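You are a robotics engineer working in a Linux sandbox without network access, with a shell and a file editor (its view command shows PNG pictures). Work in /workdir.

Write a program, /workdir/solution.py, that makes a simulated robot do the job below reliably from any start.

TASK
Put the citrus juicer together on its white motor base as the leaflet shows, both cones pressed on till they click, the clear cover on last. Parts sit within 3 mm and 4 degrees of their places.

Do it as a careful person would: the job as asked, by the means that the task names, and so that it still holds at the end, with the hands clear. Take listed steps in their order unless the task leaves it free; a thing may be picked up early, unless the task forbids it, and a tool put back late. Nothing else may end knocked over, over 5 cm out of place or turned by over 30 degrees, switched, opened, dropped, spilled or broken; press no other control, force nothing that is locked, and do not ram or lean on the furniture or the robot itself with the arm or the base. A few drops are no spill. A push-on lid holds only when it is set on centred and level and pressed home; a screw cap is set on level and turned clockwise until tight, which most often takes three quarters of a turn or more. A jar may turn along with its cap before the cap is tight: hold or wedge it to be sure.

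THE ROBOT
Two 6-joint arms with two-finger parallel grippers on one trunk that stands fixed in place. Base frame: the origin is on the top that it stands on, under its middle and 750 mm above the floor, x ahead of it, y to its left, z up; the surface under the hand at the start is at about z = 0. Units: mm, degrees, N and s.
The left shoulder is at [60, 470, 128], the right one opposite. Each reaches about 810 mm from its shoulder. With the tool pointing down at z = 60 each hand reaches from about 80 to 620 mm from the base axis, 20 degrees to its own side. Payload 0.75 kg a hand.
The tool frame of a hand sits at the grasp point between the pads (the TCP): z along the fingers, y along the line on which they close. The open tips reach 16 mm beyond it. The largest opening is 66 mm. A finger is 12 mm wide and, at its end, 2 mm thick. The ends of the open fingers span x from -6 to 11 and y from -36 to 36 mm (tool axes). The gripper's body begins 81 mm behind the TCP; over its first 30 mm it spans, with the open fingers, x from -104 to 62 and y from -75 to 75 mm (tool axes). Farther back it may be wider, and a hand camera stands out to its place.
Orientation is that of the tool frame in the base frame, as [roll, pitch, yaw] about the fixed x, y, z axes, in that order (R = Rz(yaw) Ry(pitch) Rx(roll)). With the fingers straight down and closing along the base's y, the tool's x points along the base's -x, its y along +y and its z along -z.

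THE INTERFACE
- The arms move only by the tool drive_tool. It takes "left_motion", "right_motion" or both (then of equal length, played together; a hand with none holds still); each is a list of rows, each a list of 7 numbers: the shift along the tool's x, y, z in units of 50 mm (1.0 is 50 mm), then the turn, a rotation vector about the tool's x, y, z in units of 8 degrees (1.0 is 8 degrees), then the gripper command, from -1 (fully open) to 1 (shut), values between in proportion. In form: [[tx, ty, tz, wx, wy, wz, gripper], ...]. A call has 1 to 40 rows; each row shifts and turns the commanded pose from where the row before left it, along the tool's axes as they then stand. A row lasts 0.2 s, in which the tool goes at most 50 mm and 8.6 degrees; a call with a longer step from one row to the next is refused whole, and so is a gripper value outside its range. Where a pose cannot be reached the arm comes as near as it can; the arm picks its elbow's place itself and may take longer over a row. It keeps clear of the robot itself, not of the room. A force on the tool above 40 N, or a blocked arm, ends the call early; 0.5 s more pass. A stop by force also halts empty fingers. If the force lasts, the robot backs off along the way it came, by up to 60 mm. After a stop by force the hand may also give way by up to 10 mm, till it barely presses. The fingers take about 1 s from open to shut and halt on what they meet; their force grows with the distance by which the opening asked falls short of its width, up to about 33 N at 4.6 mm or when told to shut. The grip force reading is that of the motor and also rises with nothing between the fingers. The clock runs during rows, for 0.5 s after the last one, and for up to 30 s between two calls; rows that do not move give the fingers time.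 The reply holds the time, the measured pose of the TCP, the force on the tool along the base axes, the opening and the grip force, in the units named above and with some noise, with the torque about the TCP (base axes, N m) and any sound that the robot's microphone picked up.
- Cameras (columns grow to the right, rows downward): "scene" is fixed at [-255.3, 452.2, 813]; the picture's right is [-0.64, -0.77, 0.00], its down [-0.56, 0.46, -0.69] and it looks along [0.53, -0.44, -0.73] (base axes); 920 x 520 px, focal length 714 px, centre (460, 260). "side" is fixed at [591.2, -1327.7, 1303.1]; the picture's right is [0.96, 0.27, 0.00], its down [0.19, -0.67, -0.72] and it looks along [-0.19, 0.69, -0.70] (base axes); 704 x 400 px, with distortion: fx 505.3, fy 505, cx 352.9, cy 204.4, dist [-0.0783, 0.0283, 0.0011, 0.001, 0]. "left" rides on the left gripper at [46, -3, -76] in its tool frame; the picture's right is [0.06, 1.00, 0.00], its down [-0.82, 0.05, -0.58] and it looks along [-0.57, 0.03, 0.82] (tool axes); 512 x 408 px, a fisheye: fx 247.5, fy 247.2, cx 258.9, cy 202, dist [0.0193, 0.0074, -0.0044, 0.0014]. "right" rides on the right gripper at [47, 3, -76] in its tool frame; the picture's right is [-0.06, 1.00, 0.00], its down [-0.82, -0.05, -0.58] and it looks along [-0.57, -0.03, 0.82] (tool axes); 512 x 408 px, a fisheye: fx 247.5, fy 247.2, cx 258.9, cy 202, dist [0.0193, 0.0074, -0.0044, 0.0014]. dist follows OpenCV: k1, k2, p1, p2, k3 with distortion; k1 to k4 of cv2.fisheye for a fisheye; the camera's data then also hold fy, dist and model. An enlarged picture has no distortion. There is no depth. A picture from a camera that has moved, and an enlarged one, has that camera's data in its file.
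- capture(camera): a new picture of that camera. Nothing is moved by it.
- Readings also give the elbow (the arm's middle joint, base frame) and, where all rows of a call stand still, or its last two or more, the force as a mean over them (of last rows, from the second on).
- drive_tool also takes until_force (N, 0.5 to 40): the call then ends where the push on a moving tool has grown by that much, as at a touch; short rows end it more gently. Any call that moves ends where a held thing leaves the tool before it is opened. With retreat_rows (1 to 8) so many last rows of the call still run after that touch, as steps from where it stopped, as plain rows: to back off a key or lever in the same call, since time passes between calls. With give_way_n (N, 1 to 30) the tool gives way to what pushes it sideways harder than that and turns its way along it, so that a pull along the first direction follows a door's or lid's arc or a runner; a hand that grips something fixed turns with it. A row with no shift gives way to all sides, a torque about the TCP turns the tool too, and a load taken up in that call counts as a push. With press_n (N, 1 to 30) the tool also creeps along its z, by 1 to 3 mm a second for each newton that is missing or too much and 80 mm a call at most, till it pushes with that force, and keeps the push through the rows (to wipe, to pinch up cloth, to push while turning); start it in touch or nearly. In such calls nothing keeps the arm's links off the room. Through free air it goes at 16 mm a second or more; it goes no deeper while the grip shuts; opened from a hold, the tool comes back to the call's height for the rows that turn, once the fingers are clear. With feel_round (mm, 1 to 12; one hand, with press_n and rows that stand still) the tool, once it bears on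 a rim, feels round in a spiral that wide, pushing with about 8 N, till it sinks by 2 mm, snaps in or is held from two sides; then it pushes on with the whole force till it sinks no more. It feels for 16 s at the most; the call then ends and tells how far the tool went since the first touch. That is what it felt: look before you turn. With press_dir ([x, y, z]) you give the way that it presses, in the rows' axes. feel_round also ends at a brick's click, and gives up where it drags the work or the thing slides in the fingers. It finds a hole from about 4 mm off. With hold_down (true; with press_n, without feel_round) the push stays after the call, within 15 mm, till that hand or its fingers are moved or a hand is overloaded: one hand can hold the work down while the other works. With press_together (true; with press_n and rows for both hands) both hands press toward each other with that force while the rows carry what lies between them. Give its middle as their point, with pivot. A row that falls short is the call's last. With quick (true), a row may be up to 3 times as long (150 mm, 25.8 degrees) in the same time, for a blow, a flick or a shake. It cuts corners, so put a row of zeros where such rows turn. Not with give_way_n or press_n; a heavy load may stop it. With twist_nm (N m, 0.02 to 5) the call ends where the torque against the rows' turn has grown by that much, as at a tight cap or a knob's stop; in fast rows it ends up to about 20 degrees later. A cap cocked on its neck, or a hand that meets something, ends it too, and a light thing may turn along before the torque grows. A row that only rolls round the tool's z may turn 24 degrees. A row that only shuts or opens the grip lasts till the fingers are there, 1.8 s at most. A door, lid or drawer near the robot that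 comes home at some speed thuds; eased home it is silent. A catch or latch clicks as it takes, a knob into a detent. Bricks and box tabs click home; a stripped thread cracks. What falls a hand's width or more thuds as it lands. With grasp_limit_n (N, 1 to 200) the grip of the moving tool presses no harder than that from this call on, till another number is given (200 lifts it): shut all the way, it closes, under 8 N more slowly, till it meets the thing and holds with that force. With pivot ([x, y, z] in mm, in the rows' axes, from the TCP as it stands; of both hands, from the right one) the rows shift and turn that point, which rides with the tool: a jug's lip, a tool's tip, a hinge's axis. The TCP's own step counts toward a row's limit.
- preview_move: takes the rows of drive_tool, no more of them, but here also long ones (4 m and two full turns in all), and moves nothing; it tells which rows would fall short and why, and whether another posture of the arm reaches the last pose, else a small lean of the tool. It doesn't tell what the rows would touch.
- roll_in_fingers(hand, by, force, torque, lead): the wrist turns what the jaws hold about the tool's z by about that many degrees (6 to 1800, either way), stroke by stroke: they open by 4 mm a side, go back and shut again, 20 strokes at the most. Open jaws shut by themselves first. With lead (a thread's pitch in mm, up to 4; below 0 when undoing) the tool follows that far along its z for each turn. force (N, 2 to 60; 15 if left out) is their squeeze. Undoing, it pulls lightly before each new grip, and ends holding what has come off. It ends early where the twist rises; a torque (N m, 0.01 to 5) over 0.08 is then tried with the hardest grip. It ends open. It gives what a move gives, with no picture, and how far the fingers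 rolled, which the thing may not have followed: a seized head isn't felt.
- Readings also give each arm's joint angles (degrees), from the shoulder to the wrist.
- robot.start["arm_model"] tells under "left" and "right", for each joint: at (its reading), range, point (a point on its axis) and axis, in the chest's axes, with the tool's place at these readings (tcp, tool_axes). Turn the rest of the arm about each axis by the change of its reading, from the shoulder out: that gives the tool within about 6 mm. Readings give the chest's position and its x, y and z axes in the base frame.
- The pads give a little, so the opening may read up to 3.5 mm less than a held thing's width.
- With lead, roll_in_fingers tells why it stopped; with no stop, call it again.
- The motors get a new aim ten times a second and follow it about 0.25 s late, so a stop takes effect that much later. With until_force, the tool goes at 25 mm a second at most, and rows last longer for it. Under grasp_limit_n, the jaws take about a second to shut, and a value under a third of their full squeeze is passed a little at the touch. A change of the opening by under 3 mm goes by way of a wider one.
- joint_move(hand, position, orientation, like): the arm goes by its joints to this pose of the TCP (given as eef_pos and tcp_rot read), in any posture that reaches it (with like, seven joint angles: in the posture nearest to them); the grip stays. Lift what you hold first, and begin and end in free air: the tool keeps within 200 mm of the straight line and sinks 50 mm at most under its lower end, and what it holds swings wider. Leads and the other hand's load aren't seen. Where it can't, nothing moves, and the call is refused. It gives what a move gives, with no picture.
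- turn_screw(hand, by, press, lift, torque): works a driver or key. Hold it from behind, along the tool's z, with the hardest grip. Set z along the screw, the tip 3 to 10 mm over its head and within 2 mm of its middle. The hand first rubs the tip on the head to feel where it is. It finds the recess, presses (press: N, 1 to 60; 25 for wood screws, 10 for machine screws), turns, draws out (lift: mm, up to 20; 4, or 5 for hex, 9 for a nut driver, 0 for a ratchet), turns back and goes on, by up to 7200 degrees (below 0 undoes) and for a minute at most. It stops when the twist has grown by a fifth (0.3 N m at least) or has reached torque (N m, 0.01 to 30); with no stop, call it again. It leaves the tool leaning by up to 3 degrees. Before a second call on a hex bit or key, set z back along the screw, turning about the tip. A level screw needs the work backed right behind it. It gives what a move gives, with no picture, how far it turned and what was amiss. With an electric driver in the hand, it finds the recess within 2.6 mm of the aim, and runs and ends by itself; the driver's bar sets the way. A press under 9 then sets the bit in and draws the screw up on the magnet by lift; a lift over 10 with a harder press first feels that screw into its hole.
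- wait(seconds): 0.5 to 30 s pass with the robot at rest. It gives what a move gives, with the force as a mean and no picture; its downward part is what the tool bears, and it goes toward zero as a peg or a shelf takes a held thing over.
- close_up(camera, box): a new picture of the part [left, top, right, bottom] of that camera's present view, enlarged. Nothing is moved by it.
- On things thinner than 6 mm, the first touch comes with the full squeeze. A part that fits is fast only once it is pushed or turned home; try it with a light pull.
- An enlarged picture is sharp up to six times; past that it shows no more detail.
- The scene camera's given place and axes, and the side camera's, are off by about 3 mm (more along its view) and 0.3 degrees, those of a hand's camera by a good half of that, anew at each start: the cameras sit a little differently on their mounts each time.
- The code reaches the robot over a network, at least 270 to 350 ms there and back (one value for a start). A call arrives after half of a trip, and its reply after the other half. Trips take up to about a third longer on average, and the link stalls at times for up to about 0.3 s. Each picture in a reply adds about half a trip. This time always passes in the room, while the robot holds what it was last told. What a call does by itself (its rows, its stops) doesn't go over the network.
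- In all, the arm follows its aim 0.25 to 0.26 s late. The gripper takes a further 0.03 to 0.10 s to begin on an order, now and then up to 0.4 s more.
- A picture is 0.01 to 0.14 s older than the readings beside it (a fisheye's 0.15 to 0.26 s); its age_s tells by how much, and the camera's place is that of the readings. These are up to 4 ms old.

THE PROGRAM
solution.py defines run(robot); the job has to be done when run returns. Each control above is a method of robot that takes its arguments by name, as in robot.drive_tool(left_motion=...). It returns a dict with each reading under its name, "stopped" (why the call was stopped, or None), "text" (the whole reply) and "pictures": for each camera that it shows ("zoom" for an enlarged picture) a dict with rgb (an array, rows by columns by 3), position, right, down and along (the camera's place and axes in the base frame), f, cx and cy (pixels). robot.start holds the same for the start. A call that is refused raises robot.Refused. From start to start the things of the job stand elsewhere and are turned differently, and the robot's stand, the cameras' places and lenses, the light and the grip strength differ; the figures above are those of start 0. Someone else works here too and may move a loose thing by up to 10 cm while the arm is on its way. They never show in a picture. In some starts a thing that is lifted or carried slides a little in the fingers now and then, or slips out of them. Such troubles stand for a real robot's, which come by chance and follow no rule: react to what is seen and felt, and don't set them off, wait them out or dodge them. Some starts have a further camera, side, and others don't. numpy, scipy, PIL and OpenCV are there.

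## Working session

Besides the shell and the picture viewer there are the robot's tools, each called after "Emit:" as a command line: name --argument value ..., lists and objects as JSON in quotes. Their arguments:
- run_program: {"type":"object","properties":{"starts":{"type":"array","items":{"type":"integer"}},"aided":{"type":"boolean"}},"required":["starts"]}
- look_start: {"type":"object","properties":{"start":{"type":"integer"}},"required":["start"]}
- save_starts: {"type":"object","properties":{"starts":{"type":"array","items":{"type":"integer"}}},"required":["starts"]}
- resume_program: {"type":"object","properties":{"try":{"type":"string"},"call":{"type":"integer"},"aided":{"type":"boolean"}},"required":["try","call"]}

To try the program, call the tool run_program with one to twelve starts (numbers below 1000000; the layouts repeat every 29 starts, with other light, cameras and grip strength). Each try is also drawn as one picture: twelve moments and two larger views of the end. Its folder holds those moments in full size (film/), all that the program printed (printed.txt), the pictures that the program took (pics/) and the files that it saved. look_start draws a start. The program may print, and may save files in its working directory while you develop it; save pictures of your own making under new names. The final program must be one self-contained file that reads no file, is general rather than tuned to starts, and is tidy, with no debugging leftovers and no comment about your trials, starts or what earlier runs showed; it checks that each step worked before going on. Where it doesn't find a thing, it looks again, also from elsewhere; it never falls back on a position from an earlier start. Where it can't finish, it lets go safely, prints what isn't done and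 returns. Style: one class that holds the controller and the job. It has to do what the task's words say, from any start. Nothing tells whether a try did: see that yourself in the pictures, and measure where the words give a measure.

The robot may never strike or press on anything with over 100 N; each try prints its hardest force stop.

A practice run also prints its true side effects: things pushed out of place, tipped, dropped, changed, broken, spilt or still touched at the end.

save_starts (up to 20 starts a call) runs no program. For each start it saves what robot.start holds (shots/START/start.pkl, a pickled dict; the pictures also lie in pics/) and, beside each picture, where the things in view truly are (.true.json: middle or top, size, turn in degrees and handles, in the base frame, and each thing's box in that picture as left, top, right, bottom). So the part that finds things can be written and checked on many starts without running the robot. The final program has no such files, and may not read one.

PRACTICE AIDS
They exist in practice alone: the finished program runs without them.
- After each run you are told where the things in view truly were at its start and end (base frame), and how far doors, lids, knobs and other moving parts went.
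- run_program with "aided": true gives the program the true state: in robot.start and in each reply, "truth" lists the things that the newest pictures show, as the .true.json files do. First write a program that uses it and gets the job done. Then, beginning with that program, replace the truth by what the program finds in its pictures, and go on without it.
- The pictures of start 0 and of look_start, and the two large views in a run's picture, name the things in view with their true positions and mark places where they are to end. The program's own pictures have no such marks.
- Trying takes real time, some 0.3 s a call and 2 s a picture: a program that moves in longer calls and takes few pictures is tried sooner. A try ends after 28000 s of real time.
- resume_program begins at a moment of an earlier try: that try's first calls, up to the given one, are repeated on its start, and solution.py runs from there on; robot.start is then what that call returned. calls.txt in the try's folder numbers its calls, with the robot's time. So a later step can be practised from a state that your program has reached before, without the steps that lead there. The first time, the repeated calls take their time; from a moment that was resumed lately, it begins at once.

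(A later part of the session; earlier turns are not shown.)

```bash
cd /workdir; ls; ls src dev runs | head -120
```

```text
build.sh
dev
pics
runs
shots
solution.py
src
start0
dev:
__pycache__
an1.py
ctl.py
fing.py
fit.py
fr.py
fr2.py
fr3.py
geo.py
harness.py
juicer.py
kfit.py
kfit0.py
kin.py
mont.py
off.py
rect.py
show.py
t1.py
t_cand.py
truth.py
vis.py

runs:
003_start27
004_start0
005_start0
005_start18
006_start18
007_start12
007_start17
007_start5
008_start18
008_start21
008_start5
009_start18
010_start18
010_start5
010_start7
011_start5
012_start5
013_start1
013_start2
013_start3
013_start4
014_start0
015_start0
016_start0
016_start5
017_start0
017_start12
017_start18
017_start5
018_start30
018_start31
018_start32
018_start33
018_start35
018_start36
018_start38
018_start39
018_start42
018_start54
019_start40
019_start41
019_start43
019_start44

src:
p0_head.py
p1_kin.py
p2_motion.py
p3_vision.py
p4_plan.py
p5_search.py
p6_job.py
p9_tail.py
```

```bash
cd /workdir; cat src/p0_head.py src/p1_kin.py src/p2_motion.py
```

```text
"""Puts the citrus juicer together on its motor base.

Each part is measured by fitting its outline to the pictures of the hand cameras. The same fits feed a Kalman
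filter that learns how far the hands truly are from their readings. Lengths are in mm, angles in radians.
"""
import itertools
from types import SimpleNamespace as Bag

import cv2
import numpy as np
from numpy.linalg import norm
from scipy.spatial.transform import Rotation

DEG = np.pi / 180
UP = np.array([0., 0., 1.])

# Colour cues: weights on log red, green and blue that rise where an edge is crossed in the given direction.
PALE, GREEN, YELLOW, ORANGE = (-1, 0, 1), (-.7, 1, -.3), (0, 1, -1), (1, 0, -1)
LIGHT, DARK, UNGREEN = (.6, .6, .6), (-.6, -.6, -.6), (.7, -1, .3)
INWARD, OUTWARD, UPWARD = (-1, 0), (1, 0), (0, 1)

# Tints: how a colour differs from the table's in log red over green, log blue over green and log green.
TINTS = Bag(white=(-.19, .3, .35), grey=(-.1, .25, -.4), clear=(-.09, .22, 0), green=(-.42, -.43, .05),
            yellow=(-.07, -.66, .15), orange=(.25, -.48, -.17))

# The parts are bodies of revolution. profile: (radius, height) from the bottom, round the outside, to the top;
# cues: what changes on entering the silhouette; rings: further edges as (radius, height, direction, cue);
# spot: a point that has the tint; seat: height of the part's bottom in the finished juicer; gates: heights at which
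# it has to be centred on the way there; hold: (radius, height) of the fingertips on it; width: the opening then;
# gape: the opening with which the fingers come.
SHAPES = {
    'base': Bag(
        profile=[(0, 0), (68, 0), (68, 43), (65.9, 58), (62.9, 58), (62.9, 52), (12.9, 52), (12.9, 38), (0, 38)],
        cues=[PALE], skip=[1], tint=TINTS.white, spot=(35, 0, 52), radius=68, height=58, seat=0,
        rings=[(62.9, 58, OUTWARD, LIGHT), (65.9, 58, INWARD, LIGHT), (12.9, 52.2, OUTWARD, LIGHT),
               (68.1, 8.8, UPWARD, UNGREEN)]),
    'spindle': Bag(
        profile=[(0, 0), (11.3, 0), (11.3, 12.6), (5, 12.6), (5, 84), (3.8, 84), (3.8, 95.1), (2.3, 97), (0, 97)],
        cues=[PALE, DARK], tint=TINTS.grey, spot=(0, 0, 16),
        radius=12, height=97, seat=38, gates=[52], hold=(0, 62), width=9, gape=36),
    'jug': Bag(
        profile=[(0, 0), (61.4, 0), (64.9, 59.6), (0, 59.6)], cues=[PALE], clear=True,
        rings=[(9.55, 47.5, INWARD, LIGHT), (6.1, 47.5, OUTWARD, LIGHT), (61.95, 59.6, OUTWARD, LIGHT)],
        body=[(0, 0), (61.4, 0), (65, 30), (65, 60), (62, 60), (58.5, 3), (9.5, 3), (9.5, 47.5), (0, 47.5)],
        tint=TINTS.clear, spot=(30, 0, 3),
        radius=65, height=60, seat=52, gates=[135, 122, 58], hold=(0, 28), width=18.5, gape=44),
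    'strainer': Bag(
        profile=[(6.4, 0), (60, 0), (60, 12), (67.5, 12.2), (67.5, 16), (60.3, 16), (60.3, 22), (57.4, 22),
                 (57.4, 4.2), (6.4, 4.2)], cues=[PALE], skip=[0, 1, 9], tint=TINTS.white, spot=(12, 0, 4),
        rings=[(57.4, 22, OUTWARD, LIGHT), (60.3, 22, INWARD, LIGHT), (6.4, 4.3, OUTWARD, LIGHT)],
        radius=68, height=22, seat=99.7, gates=[135, 122, 112], hold=(62.5, 8.5), width=10, gape=26),
    'sweep': Bag(
        profile=[(5.6, 0), (11, 0), (11, 15), (5.6, 15)], cues=[GREEN], skip=[0, 3], blades=(11, 51, 1.5, 9.5),
        rings=[(5.6, 15, OUTWARD, LIGHT)], tint=TINTS.green, spot=(8.5, 0, 15),
        radius=51, height=15, seat=104, gates=[135, 122], hold=(36, 4.2), width=2, gape=20),
    'small cone': Bag(
        profile=[(0, 0), (23, 0), (23, 2.6), (20, 2.6), (20, 12.5), (16.8, 21), (12.4, 27.4), (8, 31.2), (3, 34),
                 (0, 34)], cues=[YELLOW], tint=TINTS.yellow, spot=(0, 0, 20), clicks=True,
        radius=23, height=34, seat=122, gates=[135], hold=(0, 6.5), width=38.5, gape=60),
    'large cone': Bag(
        profile=[(0, 0), (29, 0), (29, 11), (25.3, 24.6), (21.7, 31.7), (15.9, 39.1), (7, 46), (3, 48), (0, 48)],
        cues=[ORANGE], tint=TINTS.orange, spot=(0, 0, 28), clicks=True,
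        radius=29, height=48, seat=124.7, gates=[138], hold=(0, 4.5), width=55, gape=66),
    'cover': Bag(
        profile=[(0, 0), (65, 0), (64.5, 23.4), (57.5, 45.6), (49, 52.5), (30, 60.5), (11, 64), (0, 64)],
        cues=[PALE], clear=True, knob=[(0, 64), (11, 64.2), (12, 78), (10.5, 80), (0, 80)],
        tint=TINTS.green, spot=(0, 0, 76),
        radius=65, height=80, seat=115.7, gates=[122], hold=(0, 67), width=22, gape=46),
}
ORDER = list(SHAPES)
HOVER = 18
LEAFLET = np.array([(-210, 0, 0), (210, 0, 0), (210, 153, 265), (-210, 153, 265)], float)

# The hand, in tool axes; a finger's y counts from half the opening.
FINGERTIP = np.array([3.8, 0, 16])
FINGER_EDGE = np.array([(-14.3, 3.66, -20), (-1.14, 0, 16), (8.78, 0, 16), (8.78, 1.53, 16), (11.83, 9.11, 0)])
FINGER_HULL = np.array([(-1.2, 0, 16), (8.8, 0, 16), (8.8, 1.6, 16), (-1.2, 1.6, 16), (-26, 7, -52), (20, 7, -45),
                        (22, 36, -45), (-26, 36, -52)])

# The six joints of an arm: their places in the readings, half the band in which friction holds them still,
# their stiffness in N mm a radian, and the spread of their steady and of their posture-bound reading errors.
JOINTS = [0, 1, 3, 4, 5, 6]
PLAY = np.array([.15, .95, .36, .2, .26, .17]) * DEG
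STIFFNESS = np.array([43, 265, 227, 10.4, 37, 10.4]) * 1000
STEADY_ERROR = np.array([1.2, .7, .7, 2.5, 1.2, 3]) * DEG
POSTURE_ERROR = np.array([.04, .05, .06, .15, .12, .3]) * DEG


def turn(vector):
    return cv2.Rodrigues(np.asarray(vector, float))[0]


def unturn(rotation):
    return Rotation.from_matrix(rotation).as_rotvec()


def frame(position=(0, 0, 0), rotation=np.eye(3)):
    pose = np.eye(4)
    pose[:3, :3], pose[:3, 3] = rotation, position
    return pose


def frames(positions, turns):
    poses = np.tile(np.eye(4), (len(positions), 1, 1))
    poses[:, :3, 3], poses[:, :3, :3] = positions, Rotation.from_rotvec(turns).as_matrix()
    return poses


def yawed(angle):
    return frame(rotation=turn(angle * UP))


def invert(pose):
    return frame(-pose[:3, :3].T @ pose[:3, 3], pose[:3, :3].T)


def apply(pose, points):
    return np.asarray(points, float) @ pose[:3, :3].T + pose[:3, 3]


def moved(pose, step):
    """The pose shifted by step[:3] and turned about its own origin by step[3:], both in base axes."""
    return frame(pose[:3, 3] + step[:3], turn(step[3:]) @ pose[:3, :3])


def between(start, end):
    return np.r_[end[:3, 3] - start[:3, 3], unturn(end[:3, :3] @ start[:3, :3].T)]


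def raised(pose, height):
    return frame(height * UP) @ pose


def unit(vectors):
    return vectors / (norm(vectors, axis=-1, keepdims=True) + 1e-12)


def dot(a, b):
    return np.sum(a * b, axis=-1)


def spread(across, height, tilt, spin):
    """The variances of a pose, from its spreads in mm and degrees."""
    return np.diag(np.array([across, across, height, tilt * DEG, tilt * DEG, spin * DEG]) ** 2)


def hand_pose(tip, heading, lean):
    """The tool pose with the fingertips at tip, the fingers pointing down and leaning towards the heading."""
    rotation = turn(heading * UP) @ turn((0, np.pi - lean, 0))
    return frame(tip - rotation @ FINGERTIP, rotation)


class Juicer:
    """The controller of both arms and the job that they do."""

    Trouble = RuntimeError

    def __init__(self, robot):
        self.robot = robot
        self.arms = [self.describe_arm(name, 18 * i) for i, name in enumerate(('left', 'right'))]
        self.parts = {name: Bag(name=name, shape=shape, pose=None, seated=name == 'base',
                                slot=slice(36 + 6 * i, 42 + 6 * i)) for i, (name, shape) in enumerate(SHAPES.items())}
        mount_error = np.r_[2, 2, 3, [.15 * DEG] * 3]
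        self.doubt = np.diag(np.r_[np.tile(np.r_[STEADY_ERROR, POSTURE_ERROR, mount_error], 2), np.ones(48)] ** 2)
        self.leaflet = None
        self.troubles = (RuntimeError, ValueError, robot.Refused)
        self.heard = ''
        self.solids = {}
        self.fields = {}

    # ---------------------------------------------------------------- kinematics

    def describe_arm(self, name, slot):
        start = self.robot.start
        model = start['arm_model'][name]
        shoulder, elbow, wrist = np.array(model['point'])[[1, 3, 5]]
        arm = Bag(name=name, slot=slot, side=np.sign(model['axis'][0][2]), shoulder=shoulder + start['chest position'],
                  upper=norm(elbow - shoulder), fore=norm(wrist - elbow), hand=norm(model['tcp'] - wrist),
                  bend=model['at'][3] * DEG - np.arccos(unit(elbow - shoulder) @ unit(wrist - elbow)),
                  limits=np.array(model['range'])[JOINTS].T * DEG, steady=np.zeros(6), posture=np.zeros(6),
                  bias=np.zeros(6), way=np.zeros(6), command=None, grip=-1., held=None, grasp=None,
                  calibrated=False)
        self.read(arm, start)
        arm.lens, arm.last_look = self.view(start['pictures'][name]), arm.q
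        arm.mount = arm.given_mount = invert(self.forward(arm, arm.q)[0]) @ arm.lens.pose
        return arm

    @staticmethod
    def forward(arm, q):
        """The tool pose at these joint angles, with each joint's axis and a point on it."""
        waist = turn((0, 0, arm.side * q[0]))
        elbow = arm.shoulder + arm.upper * (waist @ turn((0, q[1] + arm.bend, 0)))[:, 2]
        fore = waist @ turn((0, q[1] + q[2], 0))
        wrist = elbow + arm.fore * fore[:, 2]
        rolled = fore @ turn((0, 0, arm.side * q[3]))
        tool = rolled @ turn((0, q[4], 0)) @ turn((0, 0, arm.side * q[5]))
        axes = [arm.side * UP, waist[:, 1], waist[:, 1], arm.side * fore[:, 2], rolled[:, 1], arm.side * tool[:, 2]]
        points = [arm.shoulder, arm.shoulder, elbow, wrist, wrist, wrist]
        return frame(wrist + arm.hand * tool[:, 2], tool), np.array(axes), np.array(points)

    @staticmethod
    def backward(arm, pose):
        """The joint angles for a tool pose; out of reach the arm is stretched towards it."""
        x, y, z = pose[:3, 3] - arm.hand * pose[:3, 2] - arm.shoulder
        cosine = (x * x + y * y + z * z - arm.upper ** 2 - arm.fore ** 2) / (2 * arm.upper * arm.fore)
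        fold = np.arccos(np.clip(cosine, -1, 1))
        tilt = np.arctan2(np.hypot(x, y), z) - np.arctan2(arm.fore * np.sin(fold), arm.upper + arm.fore * np.cos(fold))
        waist = np.arctan2(y, x)
        rest = (turn((0, 0, waist)) @ turn((0, tilt + fold, 0))).T @ pose[:3, :3]
        return np.array([arm.side * waist, tilt - arm.bend, fold + arm.bend,
                         arm.side * np.arctan2(rest[1, 2], rest[0, 2]), np.arccos(np.clip(rest[2, 2], -1, 1)),
                         arm.side * np.arctan2(rest[2, 1], -rest[2, 0])])

    def jacobian(self, arm, q, point):
        _, axes, points = self.forward(arm, q)
        return np.vstack([np.cross(axes, point - points).T, axes.T])

    def tool(self, arm, q=None):
        """Where the tool truly is at these readings, or at the present ones."""
        return self.forward(arm, (arm.q if q is None else q) + arm.steady + arm.posture)[0]

    def joints_for(self, arm, pose):
        return self.backward(arm, pose) - arm.steady - arm.posture

    @staticmethod
    def freedom(arm, q):
        """How far these joint angles are from a limit, a stretched elbow or a straight wrist."""
        return min(np.min(q - arm.limits[0]) - 3 * DEG, np.min(arm.limits[1] - q) - 3 * DEG,
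                   q[2] - arm.bend - 22 * DEG, 150 * DEG - q[2], q[4] - 14 * DEG, 110 * DEG - abs(q[3]))

    def read(self, arm, reply):
        """Takes over the readings; the pose refines the coarser joint angles."""
        q = np.array(reply[arm.name + '_joint angles'])[JOINTS] * DEG
        rotation = Rotation.from_euler('xyz', reply[arm.name + '_tcp_rot'], degrees=True).as_matrix()
        pose = frame(reply[arm.name + '_eef_pos'], rotation)
        weights = 1 / np.repeat([.1, .05 * DEG], 3)
        system = np.vstack([self.jacobian(arm, q, pose[:3, 3]) * weights[:, None], np.eye(6) / (.04 * DEG)])
        miss = between(self.forward(arm, q)[0], pose) * weights
        arm.q = q + np.linalg.lstsq(system, np.r_[miss, np.zeros(6)], rcond=None)[0]
        arm.opening = reply[arm.name + '_opening']

    # ---------------------------------------------------------------- motion

    def call(self, control, **arguments):
        reply = getattr(self.robot, control)(**arguments)
        for arm in self.arms:
            self.read(arm, reply)
        self.heard += reply['text']
        return reply

    def rest_command(self, arm, q):
        """The command that holds the joints at q, in the middle of their friction bands."""
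        tool, axes, points = self.forward(arm, q)
        lever = np.cross(axes[1], (points[2] + points[3] + 1.3 * tool[:3, 3]) / 3.3 - points[1])[2]
        return q + arm.bias + np.array([0, lever / 370, -.36, 0, -.05, 0]) * DEG

    def anchor(self, arm):
        """Makes the robot's commanded pose known again, without moving the arm."""
        arm.command = self.rest_command(arm, arm.q)
        arm.way = np.zeros(6)
        pose = self.forward(arm, arm.command)[0]
        try:
            self.call('joint_move', hand=arm.name, position=pose[:3, 3].tolist(),
                      orientation=Rotation.from_matrix(pose[:3, :3]).as_euler('xyz', degrees=True).tolist(),
                      like=np.insert(arm.q / DEG, 2, 0).tolist())
        except self.robot.Refused:
            arm.command = arm.q

    def drive(self, arm, commands, still=0):
        """Sends joint commands as rows of tool steps; a stop raises Trouble."""
        rows, pose = [], self.forward(arm, arm.command)[0]
        for command in commands:
            span = between(pose, self.forward(arm, command)[0])
            count = int(max(norm(span[:3]) / 42, norm(span[3:]) / (7 * DEG))) + 1
            for q in np.linspace(arm.command, command, count + 1)[1:]:
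                before, pose = pose, self.forward(arm, q)[0]
                step = invert(before) @ pose
                rows.append([*(step[:3, 3] / 50).tolist(), *(unturn(step[:3, :3]) / (8 * DEG)).tolist(), arm.grip])
            arm.command = command
        rows += [[0.] * 6 + [arm.grip]] * still
        for first in range(0, len(rows), 40):
            stopped = self.call('drive_tool', **{arm.name + '_motion': rows[first:first + 40]})['stopped']
            if stopped:
                self.anchor(arm)
                raise self.Trouble(f'the {arm.name} arm was stopped ({stopped})')

    def follow(self, arm, path, still=0):
        """Leads the joints through these angles, each pushed to the edge of its friction band, and learns the rest."""
        commands, last = [], arm.q
        for q in path:
            moving = np.abs(q - last) > 1e-6
            arm.way = np.where(moving, np.sign(q - last), arm.way * np.maximum(1 - .25 * DEG / PLAY, 0) ** (
                np.abs(arm.way) == 1))
            commands.append(self.rest_command(arm, q) + arm.way * PLAY)
            last = q
        self.drive(arm, commands, still)
        arm.bias = np.clip(arm.bias + .6 * (last - arm.q), -.6 * DEG, .6 * DEG)

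    @staticmethod
    def eased(count):
        share = np.linspace(0, 1, int(count) + 1)[1:]
        return share * share * (3 - 2 * share)

    def glide(self, arm, goal, speed=100, still=0):
        """Moves the tool in a straight line."""
        start = self.tool(arm)
        span = between(start, goal)
        count = 2 + 6 * max(norm(span[:3]) / speed, norm(span[3:]) / (25 * DEG))
        path = [self.joints_for(arm, moved(start, span * share)) for share in self.eased(count)]
        if min(self.freedom(arm, q) for q in path[len(path) // 2:]) < -10 * DEG:
            raise self.Trouble(f'the {arm.name} arm cannot reach that far')
        self.follow(arm, path, still)

    def swing(self, arm, stations, speed=170, still=0):
        """Moves the joints evenly from station to station."""
        path, start = [], arm.q
        for end in stations:
            span = between(self.tool(arm, start), self.tool(arm, end))
            count = 2 + 6 * max(norm(span[:3]) / speed, max(norm(span[3:]), np.abs(end - start).max()) / (35 * DEG))
            path += [start + (end - start) * share for share in self.eased(count)]
            start = end
        self.follow(arm, path, still)

    def miss(self, arm, goal, point):
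        """What is left to do to bring a point of the tool to where the goal pose has it."""
        return between(self.tool(arm) @ frame(point), goal @ frame(point))

    def nudge(self, arm, goal, point, height_weight=.6):
        """One small correction. Joints start with a jerk, so those that would add little are left at rest."""
        weights = np.array([1, 1, height_weight, .8 / DEG, .8 / DEG, .25 / DEG])
        miss = self.miss(arm, goal, point) * weights
        system = self.jacobian(arm, arm.q + arm.steady, apply(self.tool(arm), point)) * weights[:, None]
        start_cost = np.array([.45, .3, .3, .12, .15, .1]) ** 2
        reverse_cost = np.array([.3, 1.5, .4, .1, .1, .1]) ** 2
        options = []
        for free in itertools.product((0, 1), repeat=6):
            step = np.linalg.lstsq(system * free, miss, rcond=1e-6)[0] * free
            cost = norm(system @ step - miss) ** 2 + start_cost @ free + reverse_cost @ (step * arm.way < 0)
            options.append((cost, step))
        step = min(options, key=lambda option: option[0])[1]
        count = 1 + int(norm(self.miss(arm, goal, point)[:3]) / 3)
        self.follow(arm, [arm.q + step * (i + 1) / count for i in range(count)], still=1)

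    def settle(self, arm, goal, point=FINGERTIP, across=.6, height=1.2):
        """Corrects until a point of the tool is this near to its goal."""
        for _ in range(8):
            miss = self.miss(arm, goal, point)
            if norm(miss[:2]) < across and abs(miss[2]) < height and norm(miss[3:5]) < .8 * DEG:
                break
            self.nudge(arm, goal, point)

    def lower(self, arm, goal, point=FINGERTIP, stride=5., across=1.):
        """Goes down to the goal in corrected strides. Returns the height that is left where something is in the way."""
        bias, stalls = arm.bias, 0
        left = -self.miss(arm, goal, point)[2]
        for _ in range(int(3 * left / stride) + 8):
            if left < .5 or stalls == 3 or self.clicked():
                break
            off = norm(self.miss(arm, goal, point)[:2]) > across
            asked = min(left, stride / 3 if off else stride)
            self.nudge(arm, raised(goal, left - asked), point, height_weight=1.)
            before, left = left, -self.miss(arm, goal, point)[2]
            stalls = stalls + 1 if before - left < .3 * asked else 0
            bias = arm.bias if stalls == 0 else bias
        arm.bias = bias
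        return left

    def clicked(self):
        return 'snap' in self.heard or 'click' in self.heard

    def press(self, arm, force):
        """Pushes straight down with the fingertips, by the stiffness of the joints, and eases off again."""
        torques = -force * self.jacobian(arm, arm.q + arm.steady, apply(self.tool(arm), FINGERTIP))[2]
        strain = torques / STIFFNESS
        loaded = self.rest_command(arm, arm.q) + strain + np.clip(strain, -PLAY, PLAY)
        self.drive(arm, np.linspace(arm.command, loaded, 6)[1:], still=2)
        self.drive(arm, np.linspace(arm.command, self.rest_command(arm, arm.q), 3)[1:])
        arm.way = np.zeros(6)

    def set_opening(self, arm, opening):
        grip = float(np.clip(1 - opening / 33, -1, 1))
        if grip != arm.grip or abs(arm.opening - opening) > 3:
            arm.grip = grip
            self.drive(arm, [], still=3)
```

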